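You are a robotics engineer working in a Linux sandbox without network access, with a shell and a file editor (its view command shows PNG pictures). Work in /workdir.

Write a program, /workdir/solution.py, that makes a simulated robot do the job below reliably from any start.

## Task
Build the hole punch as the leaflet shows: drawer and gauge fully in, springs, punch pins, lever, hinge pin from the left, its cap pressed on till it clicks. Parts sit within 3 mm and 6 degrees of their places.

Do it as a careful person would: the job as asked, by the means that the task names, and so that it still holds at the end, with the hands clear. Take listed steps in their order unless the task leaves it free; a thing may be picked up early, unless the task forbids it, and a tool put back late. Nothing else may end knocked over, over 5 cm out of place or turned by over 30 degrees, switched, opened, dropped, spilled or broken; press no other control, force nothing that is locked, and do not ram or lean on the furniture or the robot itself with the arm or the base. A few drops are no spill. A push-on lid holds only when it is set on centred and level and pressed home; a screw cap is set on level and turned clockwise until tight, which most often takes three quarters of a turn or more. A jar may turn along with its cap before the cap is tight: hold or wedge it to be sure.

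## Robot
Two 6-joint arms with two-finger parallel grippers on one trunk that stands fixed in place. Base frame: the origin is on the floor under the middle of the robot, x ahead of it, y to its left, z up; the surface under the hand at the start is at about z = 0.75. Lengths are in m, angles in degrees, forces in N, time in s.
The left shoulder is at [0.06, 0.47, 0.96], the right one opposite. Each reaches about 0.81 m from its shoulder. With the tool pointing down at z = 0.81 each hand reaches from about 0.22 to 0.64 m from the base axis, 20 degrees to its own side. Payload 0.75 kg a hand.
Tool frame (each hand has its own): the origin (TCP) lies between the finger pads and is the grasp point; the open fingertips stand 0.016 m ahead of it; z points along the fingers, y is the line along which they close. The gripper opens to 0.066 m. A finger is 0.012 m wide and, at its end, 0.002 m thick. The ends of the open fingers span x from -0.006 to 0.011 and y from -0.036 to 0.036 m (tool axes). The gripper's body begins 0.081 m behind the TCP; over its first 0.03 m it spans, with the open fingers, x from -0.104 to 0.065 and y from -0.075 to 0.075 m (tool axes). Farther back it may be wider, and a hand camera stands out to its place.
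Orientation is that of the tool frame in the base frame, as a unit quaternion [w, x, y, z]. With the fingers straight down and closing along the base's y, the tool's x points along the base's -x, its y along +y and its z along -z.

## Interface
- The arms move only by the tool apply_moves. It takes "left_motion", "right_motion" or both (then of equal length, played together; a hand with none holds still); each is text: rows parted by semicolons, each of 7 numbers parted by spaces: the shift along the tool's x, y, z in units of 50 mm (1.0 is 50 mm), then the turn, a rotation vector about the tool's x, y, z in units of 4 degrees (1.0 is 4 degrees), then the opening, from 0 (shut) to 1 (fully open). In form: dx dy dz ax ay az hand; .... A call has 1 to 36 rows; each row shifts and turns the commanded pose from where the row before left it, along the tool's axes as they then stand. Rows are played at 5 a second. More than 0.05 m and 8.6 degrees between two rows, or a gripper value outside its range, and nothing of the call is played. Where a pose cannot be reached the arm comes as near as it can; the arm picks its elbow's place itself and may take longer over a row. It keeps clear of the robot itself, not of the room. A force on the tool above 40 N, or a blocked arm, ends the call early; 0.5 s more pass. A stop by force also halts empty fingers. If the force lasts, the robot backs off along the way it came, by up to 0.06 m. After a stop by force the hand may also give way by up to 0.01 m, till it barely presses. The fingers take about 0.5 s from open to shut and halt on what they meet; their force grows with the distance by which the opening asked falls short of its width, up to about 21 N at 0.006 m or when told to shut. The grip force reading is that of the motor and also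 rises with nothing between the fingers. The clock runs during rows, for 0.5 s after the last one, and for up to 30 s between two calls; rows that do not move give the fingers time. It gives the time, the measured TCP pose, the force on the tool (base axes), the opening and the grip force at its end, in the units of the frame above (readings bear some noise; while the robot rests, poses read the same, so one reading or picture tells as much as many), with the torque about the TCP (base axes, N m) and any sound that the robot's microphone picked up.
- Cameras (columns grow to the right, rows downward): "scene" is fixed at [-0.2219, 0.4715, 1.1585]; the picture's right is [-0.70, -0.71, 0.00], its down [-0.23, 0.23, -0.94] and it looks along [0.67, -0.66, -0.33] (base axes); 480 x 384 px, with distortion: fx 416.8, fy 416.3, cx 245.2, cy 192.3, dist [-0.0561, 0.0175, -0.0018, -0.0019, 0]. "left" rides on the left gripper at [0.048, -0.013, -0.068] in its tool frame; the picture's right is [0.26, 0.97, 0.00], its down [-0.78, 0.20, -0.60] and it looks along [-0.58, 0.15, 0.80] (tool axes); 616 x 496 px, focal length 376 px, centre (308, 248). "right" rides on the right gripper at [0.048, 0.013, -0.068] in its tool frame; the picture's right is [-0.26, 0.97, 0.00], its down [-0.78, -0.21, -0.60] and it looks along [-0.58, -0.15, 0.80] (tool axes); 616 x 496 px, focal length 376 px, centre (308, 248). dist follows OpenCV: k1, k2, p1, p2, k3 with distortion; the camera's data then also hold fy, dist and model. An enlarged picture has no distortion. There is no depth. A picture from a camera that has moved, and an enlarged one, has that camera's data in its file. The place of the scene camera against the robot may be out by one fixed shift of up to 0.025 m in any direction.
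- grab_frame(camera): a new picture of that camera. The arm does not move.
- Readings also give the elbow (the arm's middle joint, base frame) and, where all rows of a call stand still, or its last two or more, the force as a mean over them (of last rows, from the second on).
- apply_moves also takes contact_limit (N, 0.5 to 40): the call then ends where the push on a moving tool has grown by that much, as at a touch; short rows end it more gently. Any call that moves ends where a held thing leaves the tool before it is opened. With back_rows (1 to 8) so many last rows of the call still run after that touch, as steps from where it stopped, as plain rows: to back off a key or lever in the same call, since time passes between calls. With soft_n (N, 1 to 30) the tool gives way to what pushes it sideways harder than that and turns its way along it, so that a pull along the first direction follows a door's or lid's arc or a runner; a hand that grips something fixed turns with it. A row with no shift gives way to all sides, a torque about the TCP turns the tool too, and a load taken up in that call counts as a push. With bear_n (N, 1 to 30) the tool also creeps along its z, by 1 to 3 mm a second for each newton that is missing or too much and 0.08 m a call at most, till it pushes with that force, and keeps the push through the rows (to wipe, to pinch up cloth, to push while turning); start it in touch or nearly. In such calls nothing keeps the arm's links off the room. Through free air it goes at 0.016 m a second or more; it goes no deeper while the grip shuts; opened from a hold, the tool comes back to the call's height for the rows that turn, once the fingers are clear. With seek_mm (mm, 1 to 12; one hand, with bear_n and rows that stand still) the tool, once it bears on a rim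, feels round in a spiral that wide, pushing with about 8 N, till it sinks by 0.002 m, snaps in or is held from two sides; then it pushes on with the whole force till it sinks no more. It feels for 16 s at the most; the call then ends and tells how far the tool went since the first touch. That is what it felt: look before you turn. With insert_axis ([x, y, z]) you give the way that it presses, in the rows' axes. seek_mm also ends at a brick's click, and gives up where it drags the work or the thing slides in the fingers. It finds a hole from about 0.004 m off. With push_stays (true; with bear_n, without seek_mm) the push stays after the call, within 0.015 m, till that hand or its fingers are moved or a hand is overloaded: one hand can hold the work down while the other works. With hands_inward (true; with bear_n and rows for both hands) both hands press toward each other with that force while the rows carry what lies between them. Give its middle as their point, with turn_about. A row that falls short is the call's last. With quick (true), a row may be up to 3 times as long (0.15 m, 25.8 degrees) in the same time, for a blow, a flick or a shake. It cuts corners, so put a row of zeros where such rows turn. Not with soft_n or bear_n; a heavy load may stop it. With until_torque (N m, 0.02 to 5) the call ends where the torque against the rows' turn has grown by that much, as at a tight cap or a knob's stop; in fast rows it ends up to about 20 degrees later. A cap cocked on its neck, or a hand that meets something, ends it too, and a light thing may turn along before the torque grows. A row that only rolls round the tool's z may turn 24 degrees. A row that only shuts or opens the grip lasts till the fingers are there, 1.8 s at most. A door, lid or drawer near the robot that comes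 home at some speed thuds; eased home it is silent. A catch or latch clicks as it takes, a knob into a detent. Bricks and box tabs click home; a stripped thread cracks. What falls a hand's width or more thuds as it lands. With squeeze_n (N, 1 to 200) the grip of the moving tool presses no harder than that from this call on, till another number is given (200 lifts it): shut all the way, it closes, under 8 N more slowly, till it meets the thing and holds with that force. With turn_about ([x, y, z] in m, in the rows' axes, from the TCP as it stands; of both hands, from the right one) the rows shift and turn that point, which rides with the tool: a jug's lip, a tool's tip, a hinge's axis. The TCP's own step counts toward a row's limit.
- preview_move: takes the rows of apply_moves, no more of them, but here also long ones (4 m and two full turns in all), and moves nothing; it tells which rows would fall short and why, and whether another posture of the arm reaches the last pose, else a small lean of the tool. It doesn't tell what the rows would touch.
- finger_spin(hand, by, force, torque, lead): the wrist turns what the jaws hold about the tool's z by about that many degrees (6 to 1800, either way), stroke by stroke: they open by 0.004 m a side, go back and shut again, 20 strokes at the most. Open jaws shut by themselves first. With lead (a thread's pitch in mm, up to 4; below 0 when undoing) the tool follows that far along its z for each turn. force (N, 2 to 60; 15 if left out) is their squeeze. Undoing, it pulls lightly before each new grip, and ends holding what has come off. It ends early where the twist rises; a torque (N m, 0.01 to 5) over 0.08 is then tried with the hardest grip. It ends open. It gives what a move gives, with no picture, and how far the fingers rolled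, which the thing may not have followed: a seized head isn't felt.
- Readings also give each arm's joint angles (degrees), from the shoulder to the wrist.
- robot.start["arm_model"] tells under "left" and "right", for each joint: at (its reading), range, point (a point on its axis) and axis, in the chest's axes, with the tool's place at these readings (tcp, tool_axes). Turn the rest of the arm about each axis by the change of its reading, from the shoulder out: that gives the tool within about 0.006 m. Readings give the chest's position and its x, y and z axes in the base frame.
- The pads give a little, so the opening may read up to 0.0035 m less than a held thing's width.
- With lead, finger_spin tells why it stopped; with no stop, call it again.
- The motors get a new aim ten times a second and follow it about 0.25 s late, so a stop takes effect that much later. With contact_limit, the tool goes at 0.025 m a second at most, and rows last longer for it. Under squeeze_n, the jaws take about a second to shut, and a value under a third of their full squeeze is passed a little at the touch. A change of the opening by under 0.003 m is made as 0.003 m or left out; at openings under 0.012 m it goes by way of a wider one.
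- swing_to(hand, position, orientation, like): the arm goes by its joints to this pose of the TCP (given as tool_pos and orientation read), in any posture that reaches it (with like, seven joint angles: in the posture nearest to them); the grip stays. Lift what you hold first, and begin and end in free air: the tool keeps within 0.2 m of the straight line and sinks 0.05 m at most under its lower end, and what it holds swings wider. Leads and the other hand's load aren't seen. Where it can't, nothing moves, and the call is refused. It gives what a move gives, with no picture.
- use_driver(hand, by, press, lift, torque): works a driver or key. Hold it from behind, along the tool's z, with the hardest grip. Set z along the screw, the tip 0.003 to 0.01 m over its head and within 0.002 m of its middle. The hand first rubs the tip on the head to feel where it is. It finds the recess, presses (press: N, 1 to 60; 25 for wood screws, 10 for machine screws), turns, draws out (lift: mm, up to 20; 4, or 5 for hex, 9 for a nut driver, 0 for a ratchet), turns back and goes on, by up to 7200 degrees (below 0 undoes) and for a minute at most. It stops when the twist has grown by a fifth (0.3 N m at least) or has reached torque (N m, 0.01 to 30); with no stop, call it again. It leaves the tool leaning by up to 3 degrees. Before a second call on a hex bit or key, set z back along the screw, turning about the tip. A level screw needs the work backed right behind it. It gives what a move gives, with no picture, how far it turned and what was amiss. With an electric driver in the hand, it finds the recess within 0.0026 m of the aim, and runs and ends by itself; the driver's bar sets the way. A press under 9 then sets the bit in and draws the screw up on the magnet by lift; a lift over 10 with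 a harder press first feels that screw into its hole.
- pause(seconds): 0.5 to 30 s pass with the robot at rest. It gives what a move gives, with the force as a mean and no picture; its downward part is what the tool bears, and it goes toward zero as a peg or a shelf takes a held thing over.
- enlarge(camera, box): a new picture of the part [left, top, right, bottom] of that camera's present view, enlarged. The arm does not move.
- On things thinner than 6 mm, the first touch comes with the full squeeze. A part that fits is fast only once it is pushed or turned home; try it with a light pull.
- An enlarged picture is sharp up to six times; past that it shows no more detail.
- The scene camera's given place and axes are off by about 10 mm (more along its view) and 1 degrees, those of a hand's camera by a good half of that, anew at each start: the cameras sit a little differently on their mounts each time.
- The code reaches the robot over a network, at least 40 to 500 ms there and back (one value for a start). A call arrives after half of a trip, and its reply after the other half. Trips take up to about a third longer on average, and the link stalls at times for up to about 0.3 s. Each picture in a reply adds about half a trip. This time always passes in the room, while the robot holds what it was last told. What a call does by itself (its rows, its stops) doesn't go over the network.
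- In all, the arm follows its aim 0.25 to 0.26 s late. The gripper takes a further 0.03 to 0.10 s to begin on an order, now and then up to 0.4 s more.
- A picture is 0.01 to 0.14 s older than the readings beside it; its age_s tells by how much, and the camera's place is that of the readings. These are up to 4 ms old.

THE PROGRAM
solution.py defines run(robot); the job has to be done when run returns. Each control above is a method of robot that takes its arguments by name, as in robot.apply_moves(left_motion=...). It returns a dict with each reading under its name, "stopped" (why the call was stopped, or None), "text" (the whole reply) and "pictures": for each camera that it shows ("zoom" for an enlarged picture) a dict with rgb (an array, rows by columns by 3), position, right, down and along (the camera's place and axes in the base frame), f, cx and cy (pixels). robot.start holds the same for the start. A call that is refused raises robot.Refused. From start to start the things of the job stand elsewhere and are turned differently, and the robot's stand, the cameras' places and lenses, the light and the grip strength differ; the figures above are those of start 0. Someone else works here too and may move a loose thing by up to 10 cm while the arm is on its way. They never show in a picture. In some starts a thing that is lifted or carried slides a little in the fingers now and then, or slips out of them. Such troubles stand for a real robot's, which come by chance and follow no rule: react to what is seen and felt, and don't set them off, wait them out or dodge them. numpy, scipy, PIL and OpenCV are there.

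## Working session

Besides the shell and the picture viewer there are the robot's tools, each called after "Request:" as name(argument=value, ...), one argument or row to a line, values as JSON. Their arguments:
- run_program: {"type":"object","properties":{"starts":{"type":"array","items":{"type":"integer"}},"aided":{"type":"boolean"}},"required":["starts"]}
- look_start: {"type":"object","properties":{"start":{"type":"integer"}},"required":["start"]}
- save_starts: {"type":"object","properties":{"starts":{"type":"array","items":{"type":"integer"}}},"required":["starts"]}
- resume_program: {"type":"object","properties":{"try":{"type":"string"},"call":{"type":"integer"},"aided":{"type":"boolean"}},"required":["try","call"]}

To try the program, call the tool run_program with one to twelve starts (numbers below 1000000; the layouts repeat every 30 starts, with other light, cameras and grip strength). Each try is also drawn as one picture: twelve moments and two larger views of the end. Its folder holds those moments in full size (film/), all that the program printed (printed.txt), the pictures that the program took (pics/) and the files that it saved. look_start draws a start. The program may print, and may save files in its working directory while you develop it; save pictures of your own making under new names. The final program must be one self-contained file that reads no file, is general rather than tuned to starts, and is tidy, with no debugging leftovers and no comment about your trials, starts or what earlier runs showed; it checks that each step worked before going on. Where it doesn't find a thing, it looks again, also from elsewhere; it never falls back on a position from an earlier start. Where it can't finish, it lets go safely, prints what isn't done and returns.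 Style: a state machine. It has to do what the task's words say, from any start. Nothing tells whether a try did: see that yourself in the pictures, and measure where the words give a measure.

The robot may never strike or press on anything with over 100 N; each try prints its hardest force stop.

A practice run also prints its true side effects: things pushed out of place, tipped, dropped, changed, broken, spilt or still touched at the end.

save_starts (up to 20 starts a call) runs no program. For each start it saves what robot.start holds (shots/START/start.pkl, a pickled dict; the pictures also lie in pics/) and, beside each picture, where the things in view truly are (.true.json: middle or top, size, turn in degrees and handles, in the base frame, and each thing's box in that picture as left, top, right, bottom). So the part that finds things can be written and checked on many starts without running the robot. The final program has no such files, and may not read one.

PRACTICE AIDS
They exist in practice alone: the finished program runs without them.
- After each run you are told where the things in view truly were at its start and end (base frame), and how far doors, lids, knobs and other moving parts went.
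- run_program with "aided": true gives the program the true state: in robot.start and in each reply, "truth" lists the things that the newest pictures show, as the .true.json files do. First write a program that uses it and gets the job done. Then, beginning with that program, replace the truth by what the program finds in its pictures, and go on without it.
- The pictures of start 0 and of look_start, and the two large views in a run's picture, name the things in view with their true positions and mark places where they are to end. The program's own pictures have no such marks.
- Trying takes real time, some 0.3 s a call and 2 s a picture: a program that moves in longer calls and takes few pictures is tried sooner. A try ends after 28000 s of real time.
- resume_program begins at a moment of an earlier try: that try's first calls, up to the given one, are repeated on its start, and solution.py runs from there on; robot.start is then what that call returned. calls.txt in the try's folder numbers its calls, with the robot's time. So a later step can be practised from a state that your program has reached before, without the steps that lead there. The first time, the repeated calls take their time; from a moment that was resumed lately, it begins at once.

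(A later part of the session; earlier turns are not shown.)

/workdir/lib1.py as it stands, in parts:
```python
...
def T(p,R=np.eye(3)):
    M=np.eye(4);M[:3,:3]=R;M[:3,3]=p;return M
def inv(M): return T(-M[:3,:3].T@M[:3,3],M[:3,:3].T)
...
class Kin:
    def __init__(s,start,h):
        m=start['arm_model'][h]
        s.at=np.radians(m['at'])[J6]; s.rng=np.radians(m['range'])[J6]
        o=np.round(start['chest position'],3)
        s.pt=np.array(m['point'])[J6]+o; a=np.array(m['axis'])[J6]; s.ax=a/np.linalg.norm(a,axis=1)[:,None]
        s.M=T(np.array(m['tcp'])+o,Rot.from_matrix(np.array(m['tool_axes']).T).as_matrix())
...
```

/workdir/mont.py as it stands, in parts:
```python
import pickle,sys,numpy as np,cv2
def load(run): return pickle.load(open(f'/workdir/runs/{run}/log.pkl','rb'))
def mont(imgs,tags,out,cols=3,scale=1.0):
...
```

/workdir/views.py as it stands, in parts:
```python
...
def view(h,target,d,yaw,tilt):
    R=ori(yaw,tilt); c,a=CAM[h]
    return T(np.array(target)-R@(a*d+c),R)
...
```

View /workdir/pics/a.png

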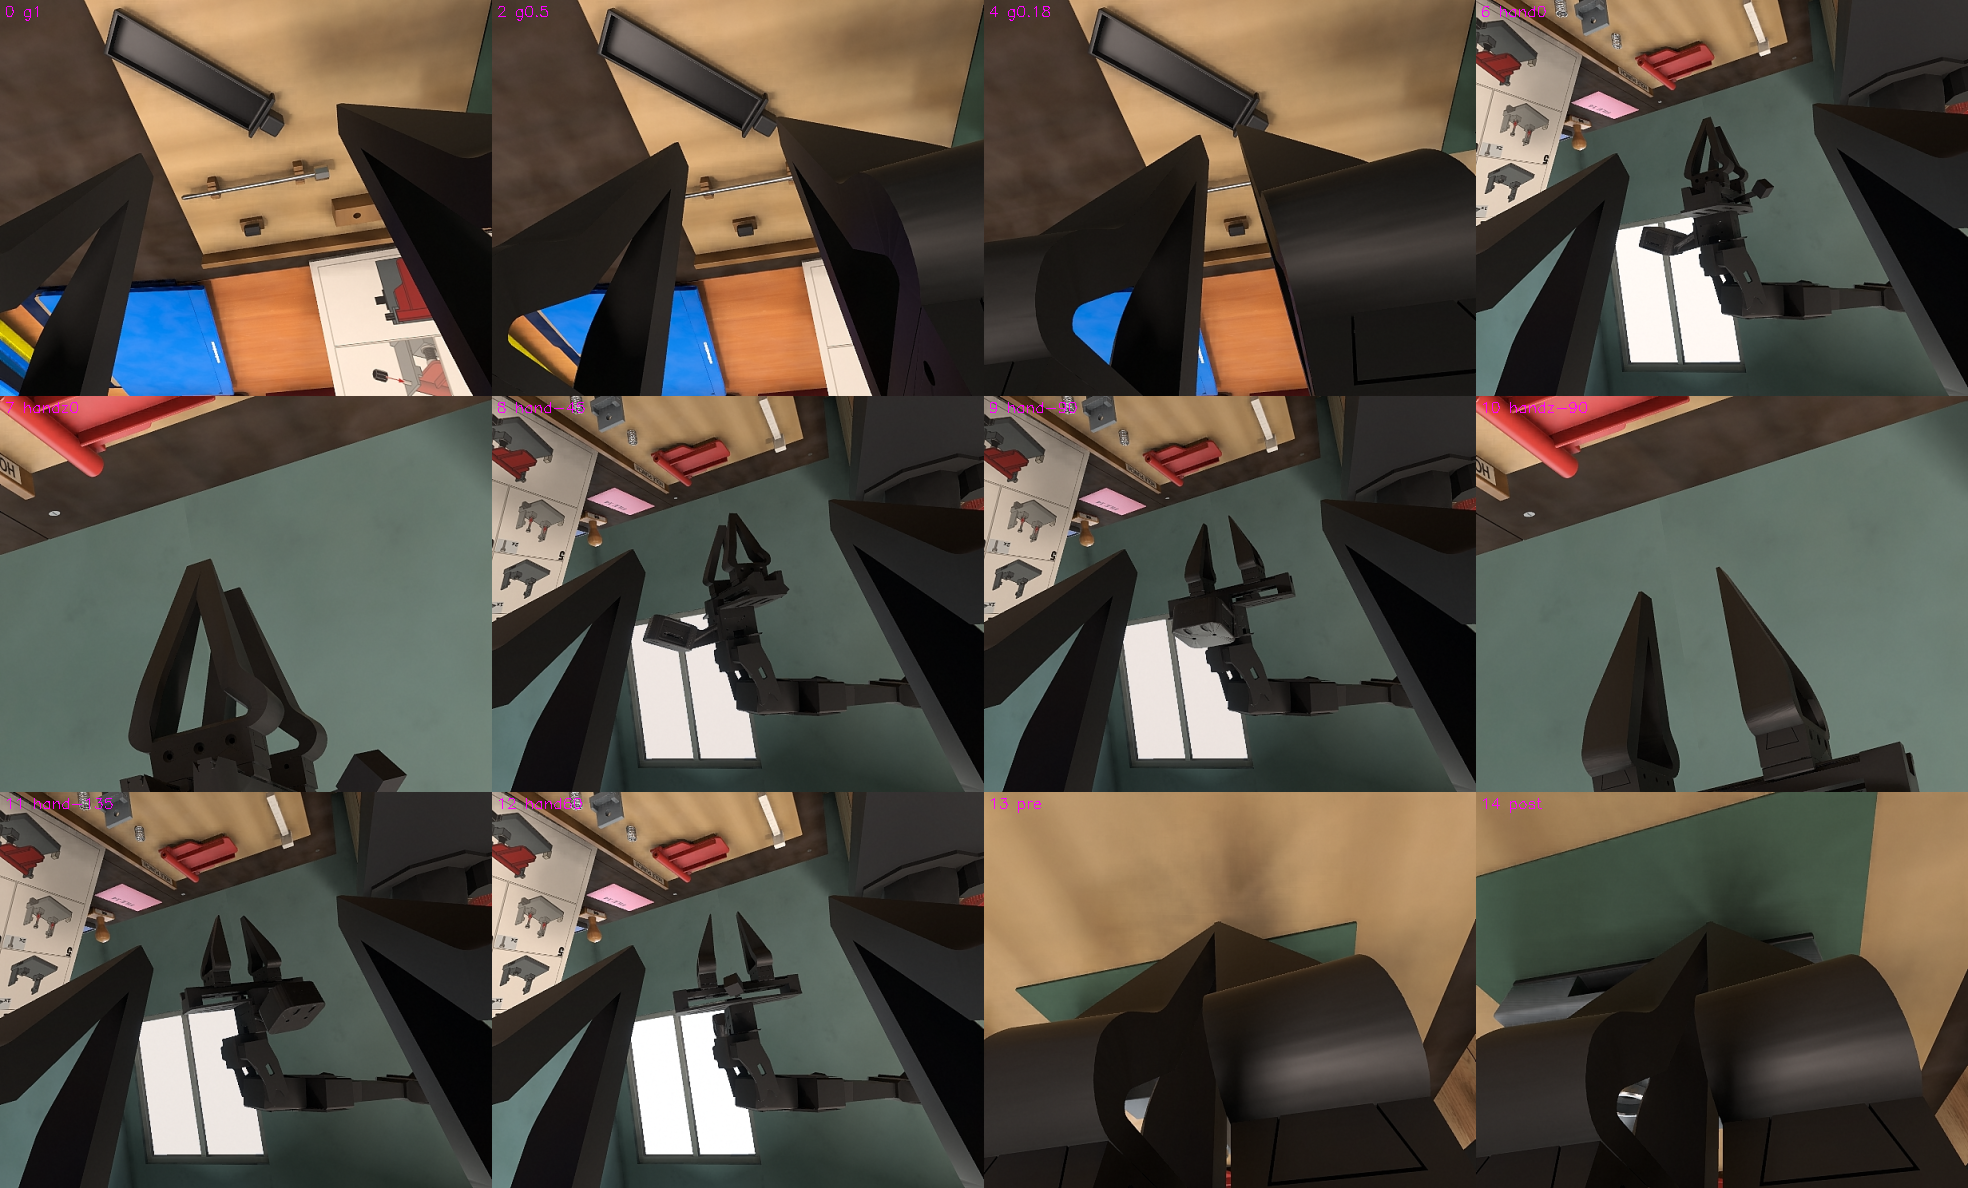

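```bash
mkdir -p /workdir/src; cd /workdir/src; cat > a_geometry.py <<'E'
"""Builds the hole punch with two arms, guided by the hand cameras.

Every thing is described by a small solid model. Its edges are fitted to the pictures, which gives
the pose of the cameras over the parts board and the pose of each part, lying or held.
Poses are 4 x 4 matrices in metres; the models are written in millimetres.
"""
import itertools

import cv2
import numpy as np
from scipy.spatial import ConvexHull
from scipy.spatial.transform import Rotation

MM = 0.001
DEG = np.pi / 180
X, Y, Z = np.eye(3)
HANDS = ("left", "right")


# ---------------------------------------------------------------- geometry

def unit(v):
    v = np.asarray(v, float)
    return v / (np.linalg.norm(v, axis=-1, keepdims=True) + 1e-12)


def skew(v):
    return np.array([[0, -v[2], v[1]], [v[2], 0, -v[0]], [-v[1], v[0], 0]])


def turn(vector):
    """Rotation matrix of a rotation vector."""
    angle = np.sqrt(np.dot(vector, vector))
    k = skew(vector)
    if angle < 1e-9:
        return np.eye(3) + k
    return np.eye(3) + np.sin(angle) / angle * k + (1 - np.cos(angle)) / angle ** 2 * k @ k


def turn_vector(rotation):
    return cv2.Rodrigues(np.ascontiguousarray(rotation))[0].ravel() if np.trace(rotation) < 2.99 else 0.5 * np.array(
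        [rotation[2, 1] - rotation[1, 2], rotation[0, 2] - rotation[2, 0], rotation[1, 0] - rotation[0, 1]])


def turn_onto(a, b):
    """The shortest rotation that takes direction a to direction b."""
    axis = np.cross(a, b)
    return turn(unit(axis) * np.arctan2(np.linalg.norm(axis), np.dot(a, b)))


def pose(position=(0, 0, 0), rotation=None):
    m = np.eye(4)
    m[:3, 3] = position
    if rotation is not None:
        m[:3, :3] = rotation
    return m


def at(x=0.0, y=0.0, z=0.0, yaw=0.0):
    """A pose from millimetres and a turn about z in degrees."""
    return pose(np.array([x, y, z]) * MM, turn(Z * yaw * DEG))


def inverse(m):
    return pose(-m[:3, :3].T @ m[:3, 3], m[:3, :3].T)


def moved(m, shift):
    return pose(m[:3, 3] + shift, m[:3, :3])


def apply(m, points):
    return np.asarray(points) @ m[:3, :3].T + m[:3, 3]


def stepped(m, step):
    """The pose after a shift and a turn along its own axes."""
    return m @ pose(step[:3], turn(step[3:]))


def difference(a, b):
    """The step, along the axes of a, that leads from a to b."""
    d = inverse(a) @ b
    return np.r_[d[:3, 3], turn_vector(d[:3, :3])]


def between(a, b, share):
    return stepped(a, difference(a, b) * share)


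def spread(shift_mm, turn_deg, frame=None):
    """Covariance of a pose's step, from errors along the axes of a frame given relative to that pose."""
    sigma = np.r_[np.ones(3) * shift_mm * MM, np.ones(3) * turn_deg * DEG]
    return carried(np.diag(sigma ** 2), np.eye(4) if frame is None else frame)


def carried(covariance, frame):
    """Covariance of a pose that is rigidly joined to an uncertain frame, given relative to that pose."""
    r = frame[:3, :3]
    lever = np.block([[r, skew(frame[:3, 3]) @ r], [np.zeros((3, 3)), r]])
    return lever @ covariance @ lever.T


def yaw_of(direction):
    return np.arctan2(direction[1], direction[0]) / DEG


def angle_between(a, b):
    return np.arccos(np.clip(np.dot(unit(a), unit(b)), -1, 1)) / DEG


E
cat > b_shape.py <<'E'
# ---------------------------------------------------------------- solid models

def circle(radius, centre=(0, 0), sides=24, phase=0.5):
    angles = (np.arange(sides) + phase) * 2 * np.pi / sides
    return np.c_[np.cos(angles), np.sin(angles)] * radius + centre


def octagon(across_flats):
    return circle(across_flats / 2 / np.cos(np.pi / 8), sides=8)


def rectangle(a, b):
    return np.array([[a[0], b[0]], [a[1], b[0]], [a[1], b[1]], [a[0], b[1]]], float)


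def layer(outline, level, axis=2):
    """A flat outline placed at a level along an axis."""
    return np.insert(np.asarray(outline, float), axis, level, axis=1)


class Shape:
    """A union of convex solids with lines drawn on them; knows which of its edges a camera sees."""

    def __init__(self):
        self.corners = np.zeros((0, 3))
        self.solids = []
        self.lines = []

    def _add_corners(self, points):
        first = len(self.corners)
        self.corners = np.vstack([self.corners, np.asarray(points, float) * MM])
        return first

    def solid(self, points, bevel=0.0, edges=True, creases=True):
        first = self._add_corners(points)
        hull = ConvexHull(self.corners[first:])
        planes = hull.equations
        self.solids.append(planes[np.unique(planes.round(5), axis=0, return_index=True)[1]])
        for face, others in enumerate(hull.neighbors if edges else []):
            for k, other in enumerate(others):
                bend = planes[face, :3] @ planes[other, :3]
                if other > face and bend < 0.9999:
                    i, j = np.delete(hull.simplices[face], k) + first
                    crease = creases and bend < 0.9
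                    self.lines.append((i, j, planes[face, :3], planes[other, :3], bevel * MM * (bend < 0.9), crease, False))
        return self

    def prism(self, outline, span, axis=2, **options):
        return self.solid(np.vstack([layer(outline, level, axis) for level in span]), **options)

    def box(self, x, y, z, **options):
        return self.prism(rectangle(sorted(x), sorted(y)), z, **options)

    def lathe(self, profile, centre=(0, 0), axis=2, sides=24, **options):
        """A convex round solid from pairs of level and radius."""
        return self.solid(np.vstack([layer(circle(r, centre, sides), level, axis) for level, r in profile]), **options)

    def draw(self, outline, level, axis=2, facing=1):
        """A closed line on a face, such as the mouth of a hole."""
        first, count = self._add_corners(layer(outline, level, axis)), len(outline)
        normal = np.eye(3)[axis] * facing
        self.lines += [(first + k, first + (k + 1) % count, normal, normal, 0.0, True, True) for k in range(count)]
        return self

    def finish(self, spacing=0.5):
        """Samples the edges and drops those that lie within the body or on a flat seam."""
        self.planes = np.vstack(self.solids)
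        self.first_plane = np.cumsum([0] + [len(s) for s in self.solids[:-1]])
        self.spacing = spacing * MM
        if not self.lines:
            return self
        i, j, n1, n2, bevel, crease, drawn = (np.array(column) for column in zip(*self.lines))
        run = self.corners[j] - self.corners[i]
        counts = np.maximum(1, np.round(np.linalg.norm(run, axis=1) / self.spacing)).astype(int)
        line = np.repeat(np.arange(len(i)), counts)
        share = np.concatenate([(np.arange(n) + 0.5) / n for n in counts])
        point = self.corners[i][line] + run[line] * share[:, None]
        n1, n2, bevel, crease, drawn = n1[line], n2[line], bevel[line], crease[line], drawn[line]
        cosine = (n1 * n2).sum(1, keepdims=True)
        along1, along2 = unit(n1 * cosine - n2), unit(n2 * cosine - n1)
        open1 = self.distance(point + (n1 * 0.05 + along1 * 0.1) * MM) > 0
        open2 = self.distance(point + (n2 * 0.05 + along2 * 0.1) * MM) > 0
        free = self.distance(point + unit(n1 + n2) * 0.1 * MM) > 0
        convex = open1 & open2 & free
        hollow = (open1 ^ open2) & ~free & crease & ~drawn
        n1, n2 = (np.where((hollow & open2)[:, None], -n1, n1), np.where((hollow & open1)[:, None], -n2, n2))
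        keep = convex | hollow | (drawn & free)
        self.line, self.share, self.ends = line[keep], share[keep], np.c_[i, j]
        self.point, self.tangent, self.n1, self.n2 = point[keep], unit(run)[line][keep], n1[keep], n2[keep]
        self.bevel, self.crease, self.flat = (bevel * convex)[keep], crease[keep], (hollow | drawn)[keep]
        self.rank = (np.arange(len(self.point)) * 0.6180339887) % 1
        return self

    def distance(self, points):
        """About how far the points are from the body; below zero inside it."""
        heights = points @ self.planes[:, :3].T + self.planes[:, 3]
        return np.maximum.reduceat(heights, self.first_plane, axis=1).min(1)

    def hides(self, eye, points):
        """Tells for each point whether the body lies between it and the eye."""
        start = (self.planes[:, :3] @ eye + self.planes[:, 3]).astype(np.float32)
        rate = ((points - eye) @ self.planes[:, :3].T).astype(np.float32)
        rate[np.abs(rate) < 1e-9] = 1e-9
        crossing = -start / rate
        enter = np.maximum.reduceat(np.where(rate < 0, crossing, 0), self.first_plane, axis=1)
        leave = np.minimum.reduceat(np.where(rate > 0, crossing, 1), self.first_plane, axis=1)
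        return (enter < leave).any(1)

    def edges_facing(self, eye):
        """Indices and places of the edge samples that face the eye, and which of them are outlines."""
        sight = unit(eye - self.point)
        front1, front2 = (self.n1 * sight).sum(1), (self.n2 * sight).sum(1)
        outline = (front1 * front2 < 0) & ~self.flat
        index = np.flatnonzero(outline | (self.crease & (front1 > 0.08) & (front2 > 0.08)))
        middle = unit(self.n1[index] + self.n2[index])
        side = unit(np.cross(self.tangent[index], sight[index]))
        side *= np.sign((side * middle).sum(1))[:, None]
        outward = np.where(outline[index, None], side, middle)
        inset = middle / (middle * self.n1[index]).sum(1, keepdims=True)
        place = self.point[index] + self.bevel[index, None] * (outward - inset)
        return index, place, self.point[index] + middle * 0.15 * MM, outline[index]


E
cat > d_vision.py <<'E'
# ---------------------------------------------------------------- pictures and fitting

class View:
    """One picture with the camera's pose and the things that may stand in the way."""

    def __init__(self, picture, camera=None):
        self.rgb = picture["rgb"]
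        self.f, self.centre = picture["f"], np.array([picture["cx"], picture["cy"]]) - 0.5
        self.size = np.array(self.rgb.shape[1::-1])
        self.camera = camera
        self.screens = []
        self.smooth = cv2.GaussianBlur(np.sqrt(self.rgb.astype(np.float32) + 12) * 20, (0, 0), 0.8)
        slope = np.linalg.norm(self.smooth[::4, 2::4] - self.smooth[::4, :-2:4], axis=2) / 2
        self.grain = max(0.7, np.median(slope[slope > 0.05]))

    def project(self, points):
        """Pixels of points in the camera's frame."""
        return points[..., :2] / np.maximum(points[..., 2:], 1e-3) * self.f + self.centre

    def pixels(self, points):
        return self.project(apply(inverse(self.camera), points))

    def within(self, pixels, margin=3):
        return ((pixels > margin) & (pixels < self.size - 1 - margin)).all(-1)

    def on_plane(self, pixels, height):
        """Where the rays through the pixels meet a level plane."""
        rays = np.insert((np.asarray(pixels, float) - self.centre) / self.f, 2, 1, axis=-1) @ self.camera[:3, :3].T
        return self.camera[:3, 3] + rays * (height - self.camera[2, 3]) / np.minimum(rays[..., 2:], -1e-3)

    def sample(self, pixels):
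        flat = pixels.reshape(len(pixels), -1, 2).astype(np.float32)
        values = cv2.remap(self.smooth, flat, None, cv2.INTER_LINEAR, borderMode=cv2.BORDER_REPLICATE)
        return values.reshape(pixels.shape[:-1] + (3,))

    def hidden(self, points):
        hidden = np.zeros(len(points), bool)
        for shape, place in self.screens:
            back = inverse(place)
            hidden |= shape.hides(apply(back, self.camera[:3, 3]), apply(back, points))
        return hidden

    def contrast(self, pixels, normals, reach):
        """Edge strength, in units of the grain, along the normals at each pixel from -reach to reach."""
        across = np.arange(-reach - 1, reach + 2)[None, :, None, None] * normals[:, None, None]
        along = np.array([-1.5, 0, 1.5])[None, None, :, None] * (normals[:, ::-1] * [1, -1])[:, None, None]
        profile = self.sample(pixels[:, None, None] + across + along).mean(2)
        return np.linalg.norm(profile[:, 2:] - profile[:, :-2], axis=2) / 2 / self.grain


class Edges:
    """The edge samples of a shape that one view shows, and how they move with the shape's pose."""

    def __init__(self, view, shape, place, step=5.0, most=450):
        relative = inverse(view.camera) @ place
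        eye = inverse(relative)[:3, 3]
        index, points, probes, outline = shape.edges_facing(eye)
        local = apply(relative, points)
        pixels = view.project(local)
        run = view.project(local + shape.tangent[index] @ relative[:3, :3].T * shape.spacing) - pixels
        length = np.linalg.norm(run, axis=1) * view.within(pixels) * (local[:, 2] > 0.02)
        step = max(step, length.sum() / (2.5 * most))
        keep = np.flatnonzero(shape.rank[index] < length / step)
        keep = keep[~shape.hides(eye, probes[keep])]
        keep = keep[~view.hidden(apply(place, probes[keep]))]
        if len(keep) > most:
            keep = keep[np.linspace(0, len(keep) - 1, most).astype(int)]
        self.view, self.count = view, len(keep)
        self.index, self.points, self.pixels, self.outline = index[keep], points[keep], pixels[keep], outline[keep]
        self.normals = unit(run[keep])[:, ::-1] * [1, -1]
        local = local[keep]
        inward = -(self.normals * local[:, :2]).sum(1) / local[:, 2]
        self.gradient = np.c_[self.normals, inward] * view.f / local[:, 2:] @ relative[:3, :3]
        self.jacobian = np.c_[self.gradient, np.cross(self.points, self.gradient)]

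    def peaks(self, reach):
        """Offsets and merits of the picture's edges along each sample's normal."""
        strength = self.view.contrast(self.pixels, self.normals, reach + 1)
        before, here, after = strength[:, :-2], strength[:, 1:-1], strength[:, 2:]
        peak = (here >= before) & (here > after) & (here > 1.6)
        rival = cv2.dilate(strength.astype(np.float32), np.ones((1, 7), np.uint8))[:, 1:-1]
        offsets = np.arange(-reach, reach + 1) + peak * 0.5 * (before - after) / np.minimum(before - 2 * here + after, -1e-6)
        return offsets, peak * (here ** 2 / (here ** 2 + 12)) * (here / (rival + 1e-6))


def nearest_peaks(offsets, merits, expected, width):
    """The best edge near each expected offset, and its merit less the distance."""
    worth = merits * np.exp(-0.5 * ((offsets - expected[:, None]) / width) ** 2)
    best = worth.argmax(1)
    rows = np.arange(len(best))
    return offsets[rows, best], worth[rows, best]


class Fit:
    """A pose found in pictures: how sure it is, and which share of the expected edges was there."""

    def __init__(self, place, covariance, support=0.0, count=0):
        self.pose, self.covariance, self.support, self.count = place, covariance, support, count


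def gather_edges(views, shape, place, reach, most=450):
    groups = [group for group in (Edges(view, shape, place, most=most) for view in views) if group.count]
    if sum(group.count for group in groups) < 6:
        return None
    offsets, merits = (np.vstack(part) for part in zip(*(group.peaks(reach) for group in groups)))
    return np.vstack([group.jacobian for group in groups]), offsets, merits


def best_start(jacobian, offsets, merits, covariance, tries=160):
    """Lets many poses drawn from the covariance slide onto the edges, and gives the best one's step."""
    reach = offsets.shape[1] // 2
    grid = np.arange(-reach, reach + 1)
    values, vectors = np.linalg.eigh(covariance)
    root = vectors * np.sqrt(np.maximum(values, 1e-18))
    basis = jacobian @ root
    draws = np.random.default_rng(0).normal(size=(tries, 6)) * np.linspace(0, 1.5, tries)[:, None] ** 0.5
    rows = np.arange(len(basis))
    for width in (reach / 4 + 1, reach / 8 + 1, 1.5, 1.0):
        worth = merits[:, None, :] * np.exp(-0.5 * ((offsets[:, None, :] - grid[None, :, None]) / width) ** 2)
        aim, weight = np.take_along_axis(offsets, worth.argmax(2), 1), worth.max(2)
        for _ in range(3):
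            shift = draws @ basis.T
            cell = np.clip(np.round(shift).astype(int) + reach, 0, 2 * reach)
            w = weight[rows, cell] * (np.abs(shift) < reach + 1)
            normal = np.einsum("kn,ni,nj->kij", w, basis, basis, optimize=True) / (4 * width ** 2) + np.eye(6)
            draws = np.linalg.solve(normal, ((w * aim[rows, cell]) @ basis / (4 * width ** 2))[..., None])[..., 0]
    shift = draws @ basis.T
    cell = np.clip(np.round(shift).astype(int) + reach, 0, 2 * reach)
    score = (weight[rows, cell] * (np.abs(shift) < reach + 1)).sum(1) - (draws ** 2).sum(1) * (0.3 + len(rows) / 300)
    return root @ draws[score.argmax()]


def fit_shape(views, shape, guess, covariance, start=None, search=True):
    """Fits the shape's edges to the views, held to the guess by the covariance of its step."""
    place = guess if start is None else start
    stiffness = np.linalg.inv(covariance)
    found = gather_edges(views, shape, place, 1, 200)
    if found is None:
        return Fit(guess, covariance)
    if search:
        wander = np.sqrt(np.einsum("ni,ij,nj->n", found[0], covariance, found[0]))
        reach = int(np.clip(2.5 * np.percentile(wander, 80), 5, 40))
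        place = stepped(place, best_start(*gather_edges(views, shape, place, reach, 220), covariance))
    for width in (2.5, 1.5, 1.0):
        found = gather_edges(views, shape, place, 6)
        if found is None:
            return Fit(guess, covariance)
        jacobian, offsets, merits = found
        step, pull = np.zeros(6), difference(guess, place)
        for _ in range(5):
            aim, weight = nearest_peaks(offsets, merits, jacobian @ step, width)
            weighted = jacobian * (weight / (3 * width ** 2))[:, None]
            normal = weighted.T @ jacobian + stiffness
            step = np.linalg.solve(normal, weighted.T @ aim - stiffness @ pull)
        place = stepped(place, step)
    support = nearest_peaks(offsets, merits, jacobian @ step, 1.3)[1].mean()
    return Fit(place, np.linalg.inv(normal), support, len(jacobian))


E
cd /workdir; cat > dev.py <<'E'
import pickle,glob,sys,time,json,os
for _f in sorted(glob.glob('/workdir/src/[a-y]_*.py')): exec(compile(open(_f).read(),_f,'exec'))
np.set_printoptions(precision=3,suppress=True,linewidth=170)
def load(run): return pickle.load(open(f'/workdir/runs/{run}/log.pkl','rb'))
def campose(p): return pose(p['position'],Rotation.from_matrix(np.c_[p['right'],p['down'],p['along']]).as_matrix())
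def overlay(view,items,scale=1,gain=None):
    im=view.rgb.astype(np.float32)
    if gain: im=255*(im/255)**gain
    im=cv2.resize(im.astype(np.uint8),None,fx=scale,fy=scale,interpolation=cv2.INTER_CUBIC)
    cols=[(255,0,255),(0,255,0),(0,200,255),(255,128,0),(255,0,0),(0,0,255)]
    for k,(sh,pl) in enumerate(items):
        e=Edges(view,sh,pl,step=4.0/scale,most=3000)
        for p in e.pixels:
            x,y=np.round((p+0.5)*scale-0.5).astype(int); im[y,x]=cols[k%6]
            if scale<2: im[y,x+1]=cols[k%6]
    return im
def sheet(ims,cols=3,out='/workdir/pics/a.png',tags=None,scale=1):
    ims=[np.ascontiguousarray(cv2.resize(i,None,fx=scale,fy=scale,interpolation=cv2.INTER_AREA) if scale!=1 else i.copy()) for i in ims]
    for i,t in zip(ims,tags or []): cv2.putText(i,str(t),(4,14),0,0.5,(0,0,0),3); cv2.putText(i,str(t),(4,14),0,0.5,(255,255,0),1)
    while len(ims)%cols: ims.append(ims[0]*0)
    cv2.imwrite(out,np.vstack([np.hstack(ims[i:i+cols]) for i in range(0,len(ims),cols)])[:,:,::-1])
def fmt(M): return f"{M[:3,3]*1000} {turn_vector(M[:3,:3])/DEG}"
E
cat > ba0.py <<'E'
from dev import *
from scipy.optimize import least_squares
_,P=load('006_start0')
# name -> initial (mm, base-centred, z from board top)
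pts={'ptNR':(-58,-62,19),'ptFR':(58,-62,19),'ptNL':(-58,62,19),'ptFL':(58,62,19),'mNR':(-75,-80,1),'mFR':(75,-80,1),'mNL':(-75,80,1),'mFL':(75,80,1),
'rR':(18,-35,40),'rL':(18,35,40),'hRo':(41,-56,77),'hLi':(41,52,77),'hLo':(41,56,77),'cLFo':(55,56,87),'cLNo':(27,56,87),'cRNo':(27,-56,87),'cRFo':(55,-56,87),'cLNb':(27,56,19),'cRNb':(27,-56,19),'cRFb':(55,-56,19),
'sF':(34,-62,14),'sN':(2,-62,14),'sFb':(34,-62,4),'sNb':(2,-62,4),'gN':(-42,62,14),'gF':(-29,62,14),'gNb':(-42,62,7),'gFb':(-29,62,7),'pbNR':(-58,-62,1),'pbNL':(-58,62,1),'pbFR':(58,-62,1),
'bRNi':(7,-25,36),'bRFi':(38,-25,36),'bLNo':(7,45,36),'bLNi':(7,25,36),'bRNo':(7,-45,36),'bLFi':(38,25,36)}
obs={1:((0,0),{'ptNR':(75,78),'ptFL':(441,252),'mNR':(10,27),'mFL':(487,251),'rR':(200,257),'rL':(376,225),'cLFo':(461,379),'cLNo':(455,327),'cRNo':(141,372),'cRFo':(172,421),'cLNb':(424,213),'bLNo':(399,194),'bLNi':(341,202),'bLFi':(347,266),'bRFi':(243,287),'bRNi':(227,227),'bRNo':(166,236),'pbNR':(85,60)}),
3:((616,0),{'mFR':(722,33),'mNL':(1138,297),'ptNR':(1091,30),'ptFR':(778,100),'ptNL':(1109,292),'rR':(903,173),'rL':(946,314),'hRo':(782,188),'hLi':(882,415),'cLNo':(919,436),'cLFo':(848,442),'cRNb':(854,101),'cRFb':(783,114),'cRNo':(824,205),'sF':(847,78),'sN':(933,61),'pbNR':(1081,15),'pbFR':(785,81),'bRNi':(941,187),'bLNo':(974,323),'bLNi':(972,280)}),
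5:((1232,0),{'mFR':(1311,143),'ptNR':(1777,110),'ptFR':(1402,218),'ptNL':(1806,263),'rR':(1569,283),'rL':(1630,339),'hRo':(1458,398),'hLi':(1581,447),'cRNb':(1494,204),'cRFb':(1411,225),'cRNo':(1501,422),'cRFo':(1413,441),'sF':(1479,183),'sN':(1577,157),'sFb':(1478,153),'sNb':(1577,124),'pbNR':(1764,57),'pbFR':(1401,167)}),
7:((0,496),{'rR':(216,685),'rL':(380,767),'cLFo':(373,939),'cLNo':(415,881),'bRNi':(255,672),'bRFi':(218,733),'bLNi':(367,730),'bLFi':(330,791),'bLNo':(417,751),'bRNo':(202,650),'cLNb':(404,792)}),
9:((616,496),{'mFL':(747,790),'mNL':(998,877),'ptNR':(1143,686),'ptFR':(893,567),'ptNL':(996,867),'rL':(890,820),'rR':(968,701),'hRo':(921,668),'hLi':(798,885),'cLNo':(830,918),'cLFo':(759,897),'sF':(960,596),'sN':(1031,629),'pbFR':(898,551),'cRNb':(950,610),'cRFb':(889,581)}),
29:((1232,992),{'mFL':(1760,1051),'mNR':(1326,1324),'ptNL':(1391,1051),'ptNR':(1362,1319),'rL':(1585,1193),'rR':(1536,1335),'hLo':(1719,1211),'cLNb':(1632,1120),'cLNo':(1678,1225),'gN':(1447,1056),'gF':(1478,1063),'pbNL':(1398,1033),'cRNo':(1568,1464),'cRFo':(1642,1469)}),
31:((0,0),{'mNR':(76,271),'mNL':(128,12),'ptNL':(169,148),'ptNR':(115,301),'rL':(379,320),'rR':(300,377),'hLo':(507,445),'cLNb':(459,239),'cLNo':(460,473),'gN':(240,154),'gF':(283,167),'gNb':(243,131),'gFb':(286,145),'pbNL':(182,95),'ptFL':(551,251),'bLNo':(335,277),'bLNi':(333,320)})}
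names=list(pts);W=at(375,-50,762)
cams={i:inverse(W)@campose(P[i]) for i in obs}
def res(x):
    Xs=x[:3*len(names)].reshape(-1,3);r=[]
    for k,(i,(off,o)) in enumerate(obs.items()):
        C=stepped(cams[i],x[3*len(names)+6*k:][:6]*[1e-3,1e-3,1e-3,DEG,DEG,DEG])
        for n,uv in o.items():
            l=apply(inverse(C),Xs[names.index(n)]*MM); r+=list(l[:2]/l[2]*P[i]['f']+[P[i]['cx'],P[i]['cy']]-(np.array(uv)-off))
    g=lambda n:Xs[names.index(n)]
    r+=list((Xs-np.array(list(pts.values()))).ravel()*0.02)
    for n in('ptNR','ptFR','ptNL','ptFL'): r+=list((g(n)[:2]-np.array(pts[n][:2])*(1-0.5/60))*2)+[(g(n)[2]-g('ptNR')[2])*2]
    for n in('mNR','mFR','mNL','mFL'): r.append((g(n)[2]-1)*2)
    return np.array(r)
s=least_squares(res,np.r_[np.array(list(pts.values()),float).ravel(),np.zeros(6*len(obs))],loss='soft_l1')
for n,v in zip(names,s.x[:3*len(names)].reshape(-1,3)): print(n,v.round(1),end='; ')
print('\nrms',np.sqrt(np.mean(s.fun**2)))
out={}
for k,i in enumerate(obs):
    d=s.x[3*len(names)+6*k:][:6];print(i,d); out[i]=stepped(cams[i],d*[1e-3,1e-3,1e-3,DEG,DEG,DEG])
pickle.dump(out,open('cams0.pkl','wb'))
E
python3 ba0.py
```

```text
ptNR [-57.4 -61.6  19.8]; ptFR [ 57.6 -61.5  19.9]; ptNL [-57.5  61.7  19.4]; ptFL [57.3 61.4 20.1]; mNR [-75.  -85.3   1.4]; mFR [ 74.8 -84.8   0.5]; mNL [-74.6  85.5   1. ]; mFL [75.4 85.6  1. ]; rR [ 14.1 -35.1  44. ]; rL [14.4 36.  43.5]; hRo [ 43.6 -57.2  78.9]; hLi [44.8 53.3 78.5]; hLo [43.3 57.9 78.9]; cLFo [58.5 56.6 87. ]; cLNo [29.2 56.6 87.7]; cRNo [ 29.5 -56.5  87.8]; cRFo [ 58.9 -55.7  88.2]; cLNb [29.4 56.4 21.3]; cRNb [ 29.5 -55.   20.3]; cRFb [ 57.2 -56.3  20.7]; sF [ 30.  -62.5  16.6]; sN [ -2.  -62.4  17.5]; sFb [ 30.7 -60.2   4.5]; sNb [ -2.1 -60.3   4.9]; gN [-39.4  63.4  16.8]; gF [-27.9  63.9  17.7]; gNb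 [-39.3  61.6   8.4]; gFb [-26.9  61.3   8.9]; pbNR [-57.6 -62.4   3. ]; pbNL [-57.   63.    3.5]; pbFR [ 57.3 -62.3   2.5]; bRNi [  3.5 -24.1  40.8]; bRFi [ 34.6 -26.1  42.6]; bLNo [ 3.6 46.9 38. ]; bLNi [ 3.5 24.4 41.4]; bRNo [  5.  -46.3  39.7]; bLFi [31.4 22.4 45.7]; 
rms 1.8917887760122933
1 [ 2.328 -6.837 -8.68  -3.025  1.728 -1.15 ]
3 [ 5.339  0.573 -4.188 -1.896 -0.509 -2.478]
5 [ 3.078  2.006 -7.271 -0.136  0.045 -2.597]
7 [12.032  3.346 -7.218 -1.339 -1.119 -0.806]
9 [ 5.588  6.663 -4.784  0.348 -0.974 -1.966]
29 [-5.406 -1.469  4.133 -0.684  3.202  3.33 ]
31 [-4.84  -0.38   7.721  0.91  -1.606  3.364]
```

```bash
cd /workdir; cat > pm.py <<'E'
from dev import *
def m_base(p):
    s=Shape()
    s.box((-p['fx'],p['fx']),(-p['fy'],p['fy']),(1,p['fz']),bevel=0.3)
    s.box((-58,58),(-62,62),(p['fz'],p['top']),bevel=1.2)
    for k in(-1,1):
        s.box((p['g0'],p['g1']),(k*p['gy0'],k*p['gy1']),(p['gb'],p['gt']),bevel=0.6)
        s.box((p['gs'],p['g1']),(k*p['gy0'],k*p['gy1']),(p['top'],p['gb']+1),bevel=0.6)
        s.lathe([(p['gt'],p['ro']),(p['rt']-0.5,p['ro'])],(p['gx'],k*35))
        s.box((p['c0'],p['c1']),(k*p['cy0'],k*p['cy1']),(p['top'],p['ct']),bevel=0.6)
        s.box((p['k0'],p['k1']),(k*p['ky'],k*p['cy0']),(p['kb'],p['kt']),bevel=0.6)
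        s.box((p['k0'],p['s0']),(k*p['ky'],k*p['cy0']),(p['kt'],p['st']),bevel=0.6)
        s.box((p['s1'],p['k1']),(k*p['ky'],k*p['cy0']),(p['kt'],p['st']),bevel=0.6)
        s.draw(circle(p['hr'],(p['hx'],p['hz']),16),k*p['cy1'],1,k)
        s.draw(circle(p['hr'],(p['hx'],p['hz']),16),k*p['cy0'],1,-k)
        s.draw(circle(p['ri'],(p['gx'],k*35)),p['rt']-0.49)
    s.draw(rectangle((p['d0'],p['d1']),(p['dz0'],p['dz1'])),-62,1,-1)
    s.draw(rectangle((p['u0'],p['u1']),(p['uz0'],p['uz1'])),62,1,1)
    return s
def m_board(p):
    s=Shape()
    s.box((-120,160),(-345,345),(-12,0),bevel=0.6)
    s.box((p['rail'],160),(-345,345),(0,18),bevel=0.6)
    s.box((-p['mx'],p['mx']),(-p['my'],p['my']),(0,1))
    s.box((p['ra0'],p['ra1']),(p['ray0'],p['ray1']),(0,p['rat']),bevel=0.6)
    for y in(-125,-175): s.draw(circle(p['rar'],(112,y),12),p['rat'])
    s.box((115-p['cpx'],115+p['cpx']),(p['cpy0'],p['cpy1']),(0,p['cpt']),bevel=0.6)
    for y in(p['hy0'],p['hy1']):
        s.box((60-p['hwx'],60+p['hwx']),(y-p['hwy'],y+p['hwy']),(0,p['ht']),bevel=0.5)
        for k in(-1,1): s.box((60+k*p['hi'],60+k*p['ho']),(y-p['hwy'],y+p['hwy']),(p['ht'],p['htt']),bevel=0.5)
    for y in(125,175): s.lathe([(0,p['pr']),(p['ph'],p['pr'])],(105,y),sides=16)
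    return s
PAR=dict(fx=58,fy=62,fz=3,top=21,g0=3.5,g1=35,gy0=24,gy1=46,gb=24,gs=26,gt=41,ro=9.5,ri=7.5,rt=44,gx=14,c0=29,c1=58,cy0=52.5,cy1=56.5,ct=87,k0=29.5,k1=57.5,ky=46,kb=63,kt=68,st=74,s0=34,s1=53,hr=3,hx=44,hz=78.5,
 d0=-2,d1=30,dz0=4.5,dz1=17,u0=-39.5,u1=-27.5,uz0=8.5,uz1=17,
 rail=152,mx=75,my=85,ra0=101,ra1=123,ray0=-187,ray1=-113,rat=16,rar=3.3,cpx=5,cpy0=-288,cpy1=-268,cpt=6,hy0=-305,hy1=-225,hwx=8,hwy=4,ht=9.5,hi=3,ho=6,htt=14,pr=3,ph=6)
def jointfit(shots,objs,par,free,iters=4,widths=(3,2,1.5,1),psig=1.5,verbose=True,campr=(10,3)):
    """shots: list of dict(views=[View],cam=pose,objs=[names]); objs: name->(builder, placefn(par))"""
    par=dict(par);p0=dict(par);n=len(free);c0=[s['cam'].copy() for s in shots]
    for width in widths:
        sh={k:b(par).finish() for k,(b,f) in objs.items()};pl={k:f(par) for k,(b,f) in objs.items()}
        dV={}
        for k,(b,f) in objs.items():
            D=np.zeros((len(sh[k].corners),3,n))
            for a,nm in enumerate(free):
                q=dict(par);q[nm]+=0.01
                D[:,:,a]=(apply(inverse(pl[k])@f(q),b(q).corners)-sh[k].corners)/0.01
            dV[k]=D
        Js=[];Os=[];Ms=[];Ws=[]
        for si,s in enumerate(shots):
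            for v in s['views']:
                v.camera=s['cam']
                for k in s['objs']:
                    v.screens=[(sh[o],pl[o]) for o in s['objs'] if o!=k]+s.get('scr',lambda c:[])(s['cam'])
                    e=Edges(v,sh[k],pl[k],step=4,most=900)
                    if not e.count: continue
                    o,m=e.peaks(int(3*width+3))
                    J=np.zeros((e.count,n+6*len(shots)))
                    en=sh[k].ends[sh[k].line[e.index]];t=sh[k].share[e.index][:,None,None]
                    J[:,:n]=np.einsum('ni,nia->na',e.gradient,dV[k][en[:,0]]*(1-t)+dV[k][en[:,1]]*t)
                    rel=inverse(s['cam'])@pl[k];g=e.gradient@rel[:3,:3].T;Xc=apply(rel,e.points)
                    J[:,n+6*si:n+6*si+6]=-np.c_[g,np.cross(Xc,g)]
                    Js.append(J);Os.append(o);Ms.append(m)
        J=np.vstack(Js);O=np.vstack(Os);M=np.vstack(Ms)
        pri=np.r_[np.ones(n)/psig**2,np.tile(np.r_[np.ones(3)/(campr[0]*MM)**2,np.ones(3)/(campr[1]*DEG)**2],len(shots))]
        pull=np.r_[[par[k]-p0[k] for k in free],np.concatenate([difference(c,s['cam']) for c,s in zip(c0,shots)])]
        x=np.zeros(J.shape[1])
        for it in range(iters):
            aim,w=nearest_peaks(O,M,J@x,width);Jw=J*(w/(3*width**2))[:,None];H=Jw.T@J+np.diag(pri)
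            x=np.linalg.solve(H,Jw.T@aim-pri*pull)
        for a,k in enumerate(free): par[k]+=x[a]
        for si,s in enumerate(shots): s['cam']=stepped(s['cam'],x[n+6*si:][:6])
    sd=np.sqrt(np.diag(np.linalg.inv(H)))
    if verbose: print('support',w.mean().round(3),' '.join(f'{k}={par[k]:.2f}'+(f'(±{sd[a]:.1f})' if sd[a]>0.25 else '') for a,k in enumerate(free)))
    for s in shots:
        for v in s['views']: v.camera=s['cam']
    return par
I4=lambda p:np.eye(4)
E
cat > f1.py <<'E'
from pm import *
_,P=load('006_start0');c0=pickle.load(open('cams0.pkl','rb'));W=at(375,-50,762)
shots=[dict(views=[View(P[i-1]),View(P[i])],cam=c0[i],objs=['base','board']) for i in c0]
objs={'base':(m_base,I4),'board':(m_board,I4)}
par=jointfit(shots,objs,PAR,list(PAR),widths=(3,2,2,1.5,1,1))
pickle.dump((par,{i:s['cam'] for i,s in zip(c0,shots)}),open('fit1.pkl','wb'))
B,D=m_base(par).finish(),m_board(par).finish()
ims=[]
for k in (0,1,2,6):
    v=shots[k]['views'][1];v.screens=[(B,np.eye(4))];ims.append(overlay(v,[(B,np.eye(4)),(D,np.eye(4))],1.5,0.7 if k<5 else 1.3))
sheet(ims,2)
E
time python3 f1.py
```

```text
support 0.668 fx=57.78 fy=62.09(±0.4) fz=4.42(±0.3) top=20.41 g0=2.85 g1=36.04 gy0=24.11 gy1=46.08 gb=24.83 gs=25.13 gt=41.55 ro=8.44 ri=8.33 rt=45.22 gx=13.36 c0=28.90 c1=57.98 cy0=52.10 cy1=56.06 ct=87.99 k0=28.86 k1=58.13 ky=45.21 kb=61.90 kt=67.92 st=73.49 s0=33.36 s1=54.58 hr=3.05 hx=43.81 hz=79.22 d0=-2.01 d1=29.94 dz0=4.32 dz1=16.69 u0=-40.15 u1=-28.19 uz0=8.47 uz1=16.32 rail=153.25 mx=75.36 my=85.34 ra0=101.47 ra1=123.76 ray0=-187.69(±0.7) ray1=-112.77 rat=18.14 rar=3.45 cpx=6.95(±0.5) cpy0=-288.67(±1.3) cpy1=-267.44(±1.0) cpt=5.81(±0.6) hy0=-304.15(±0.8) hy1=-223.80(±0.7) hwx=10.03(±0.3) hwy=3.74(±0.5) ht=9.84(±0.3) hi=2.90(±0.4) ho=5.93(±0.4) htt=13.14(±0.4) pr=3.35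 ph=6.87
real	0m7.039s
user	0m9.523s
sys	0m0.300s
```

View /workdir/pics/a.png

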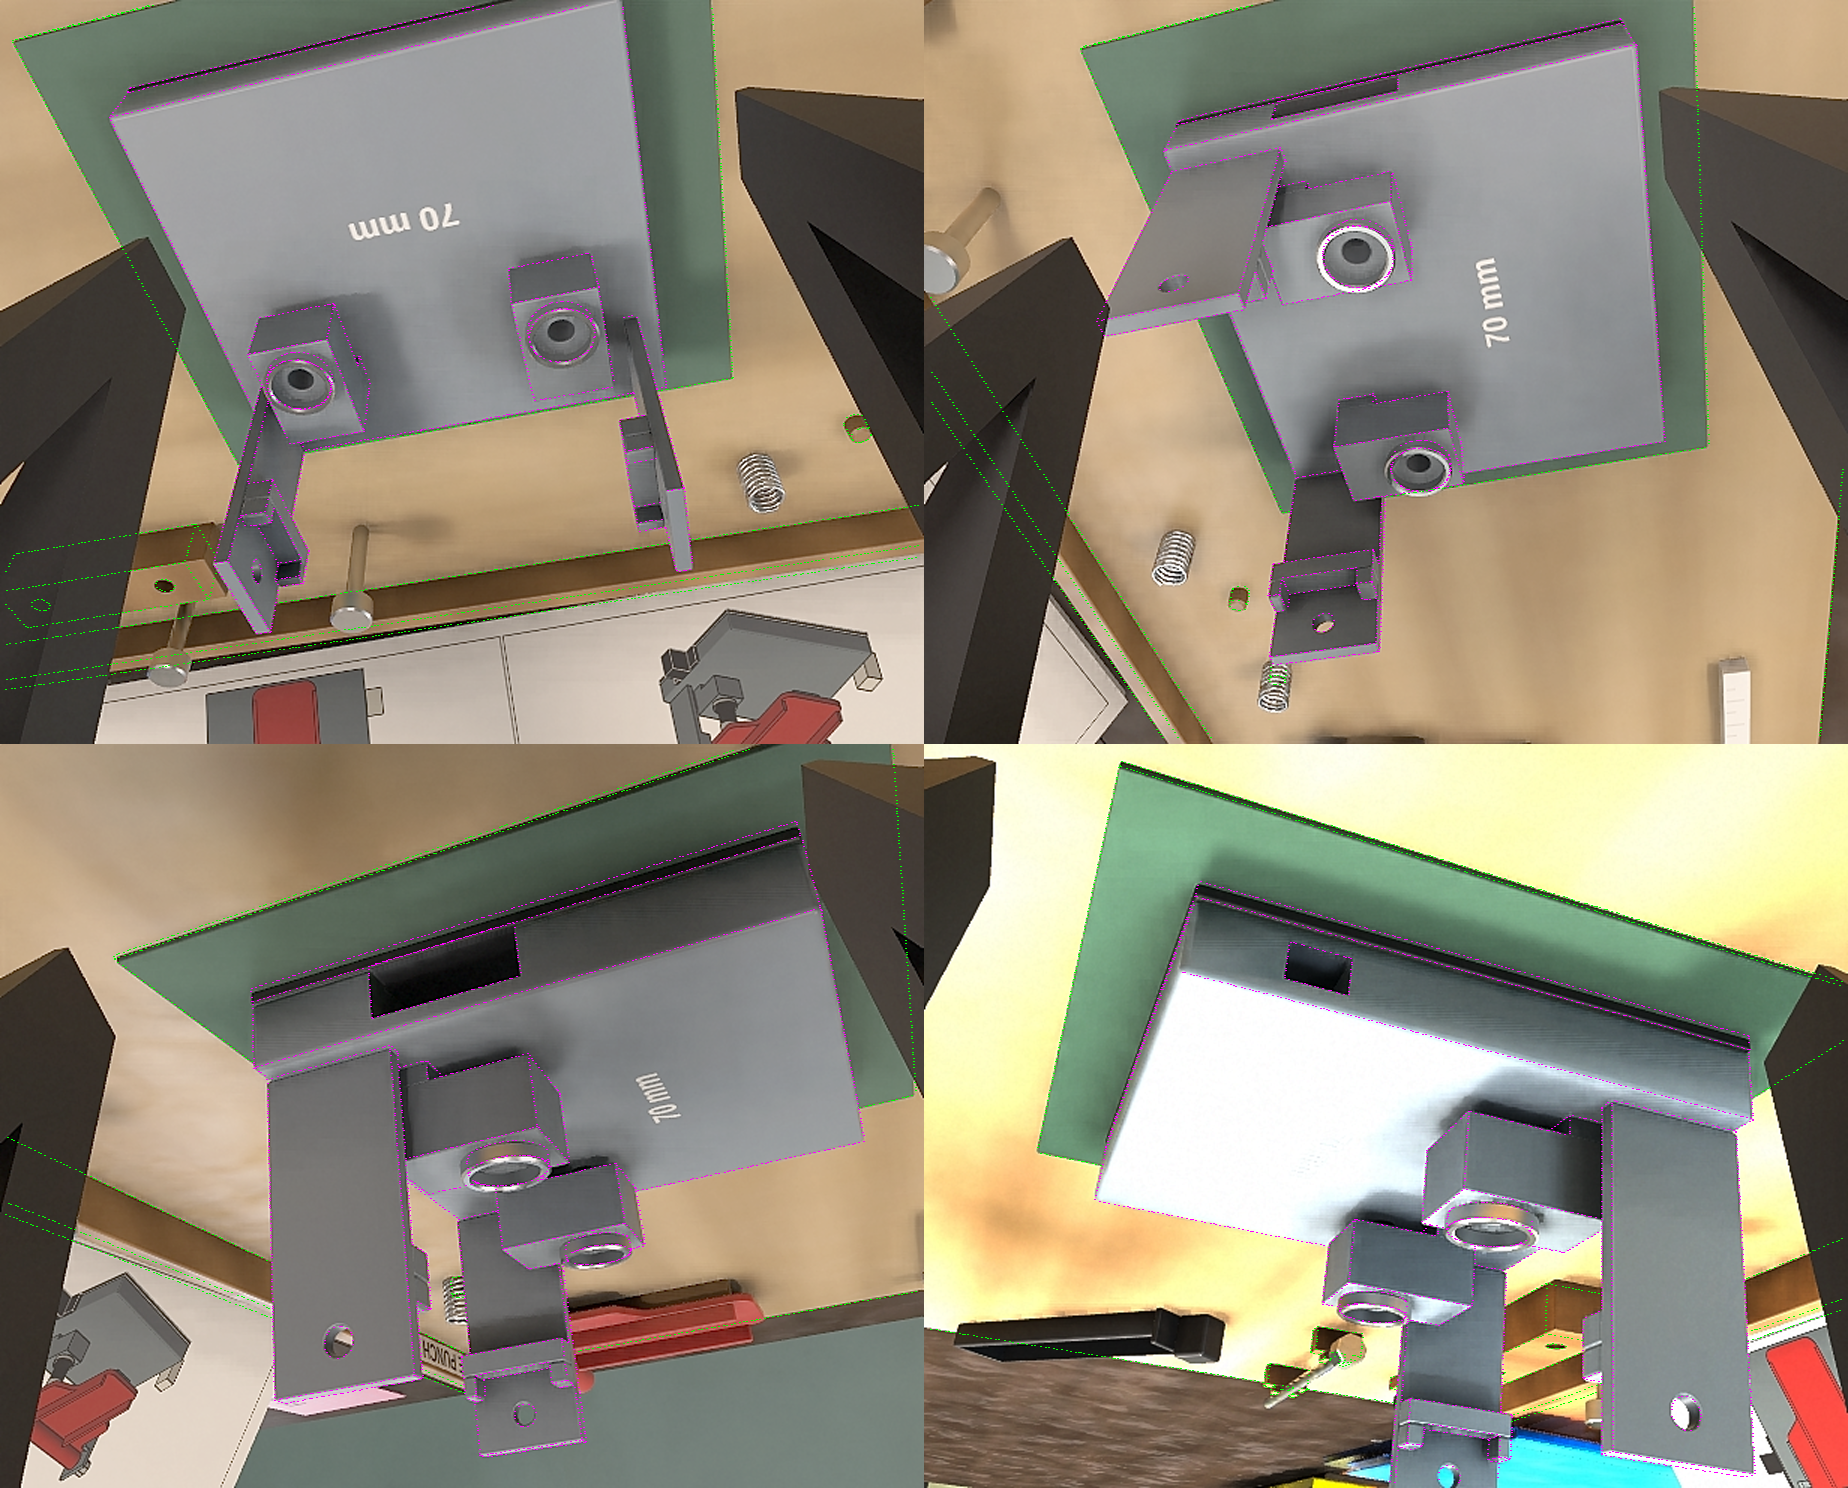

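```bash
cd /workdir; cat > f2.py <<'E'
from dev import *
# mean finger silhouettes, mapped on the plane of the inner face
_,P=load('007_start0')
def tool(l,h): 
    q=l[h+'_orientation'];return pose(l[h+'_tool_pos'],Rotation.from_quat(q[1:]+q[:1]).as_matrix())
for h in HANDS:
    st=pickle.load(open('shots/3/start.pkl','rb'));print(h,fmt(inverse(tool(st,h))@campose(st['pictures'][h])))
print(fmt(inverse(tool(P[0]['last'],'right'))@campose(P[0])))
ims=[]
for i,sg in((0,-1),(1,-1),(2,-1),(0,1)):
    p=P[i];C=inverse(tool(p['last'],'right'))@campose(p);v=View(p,C);g=p['last']['right_finger_gap']
    xs,zs=np.meshgrid(np.arange(-40,40,1/6),np.arange(-70,25,1/6))
    pix=v.pixels(np.stack([xs*MM,xs*0+sg*g/2,zs*MM],-1)).astype(np.float32)
    im=cv2.remap((255*(p['rgb']/255.)**0.45).astype(np.uint8),pix,None,cv2.INTER_LINEAR)
    im[::60,::3]=(255,0,255);im[::3,::60]=(255,0,255);ims.append(im)
for i in (7,10):
    im=(255*(P[i]['rgb']/255.)**0.5).astype(np.uint8);ims.append(cv2.resize(im[150:496,100:616],None,fx=1,fy=1))
top=np.hstack(ims[:4]);bot=np.hstack(ims[4:]);bot=np.pad(bot,((0,0),(0,top.shape[1]-bot.shape[1]),(0,0)))
cv2.imwrite('pics/a.png',np.vstack([top,bot])[:,:,::-1])
print([ (s,pickle.load(open(f'shots/{s}/start.pkl','rb'))['pictures'][h]['f']) for s in range(30) for h in HANDS if pickle.load(open(f'shots/{s}/start.pkl','rb'))['pictures'][h]['f']!=376])
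E
python3 f2.py
```

```text
left [ 48.636 -13.46  -68.172] [-31.156 -23.964  72.315]
right [ 45.942  12.127 -67.948] [-25.668 -33.444 100.77 ]
[ 46.943  13.633 -68.172] [-25.731 -33.389 100.787]
[]
```

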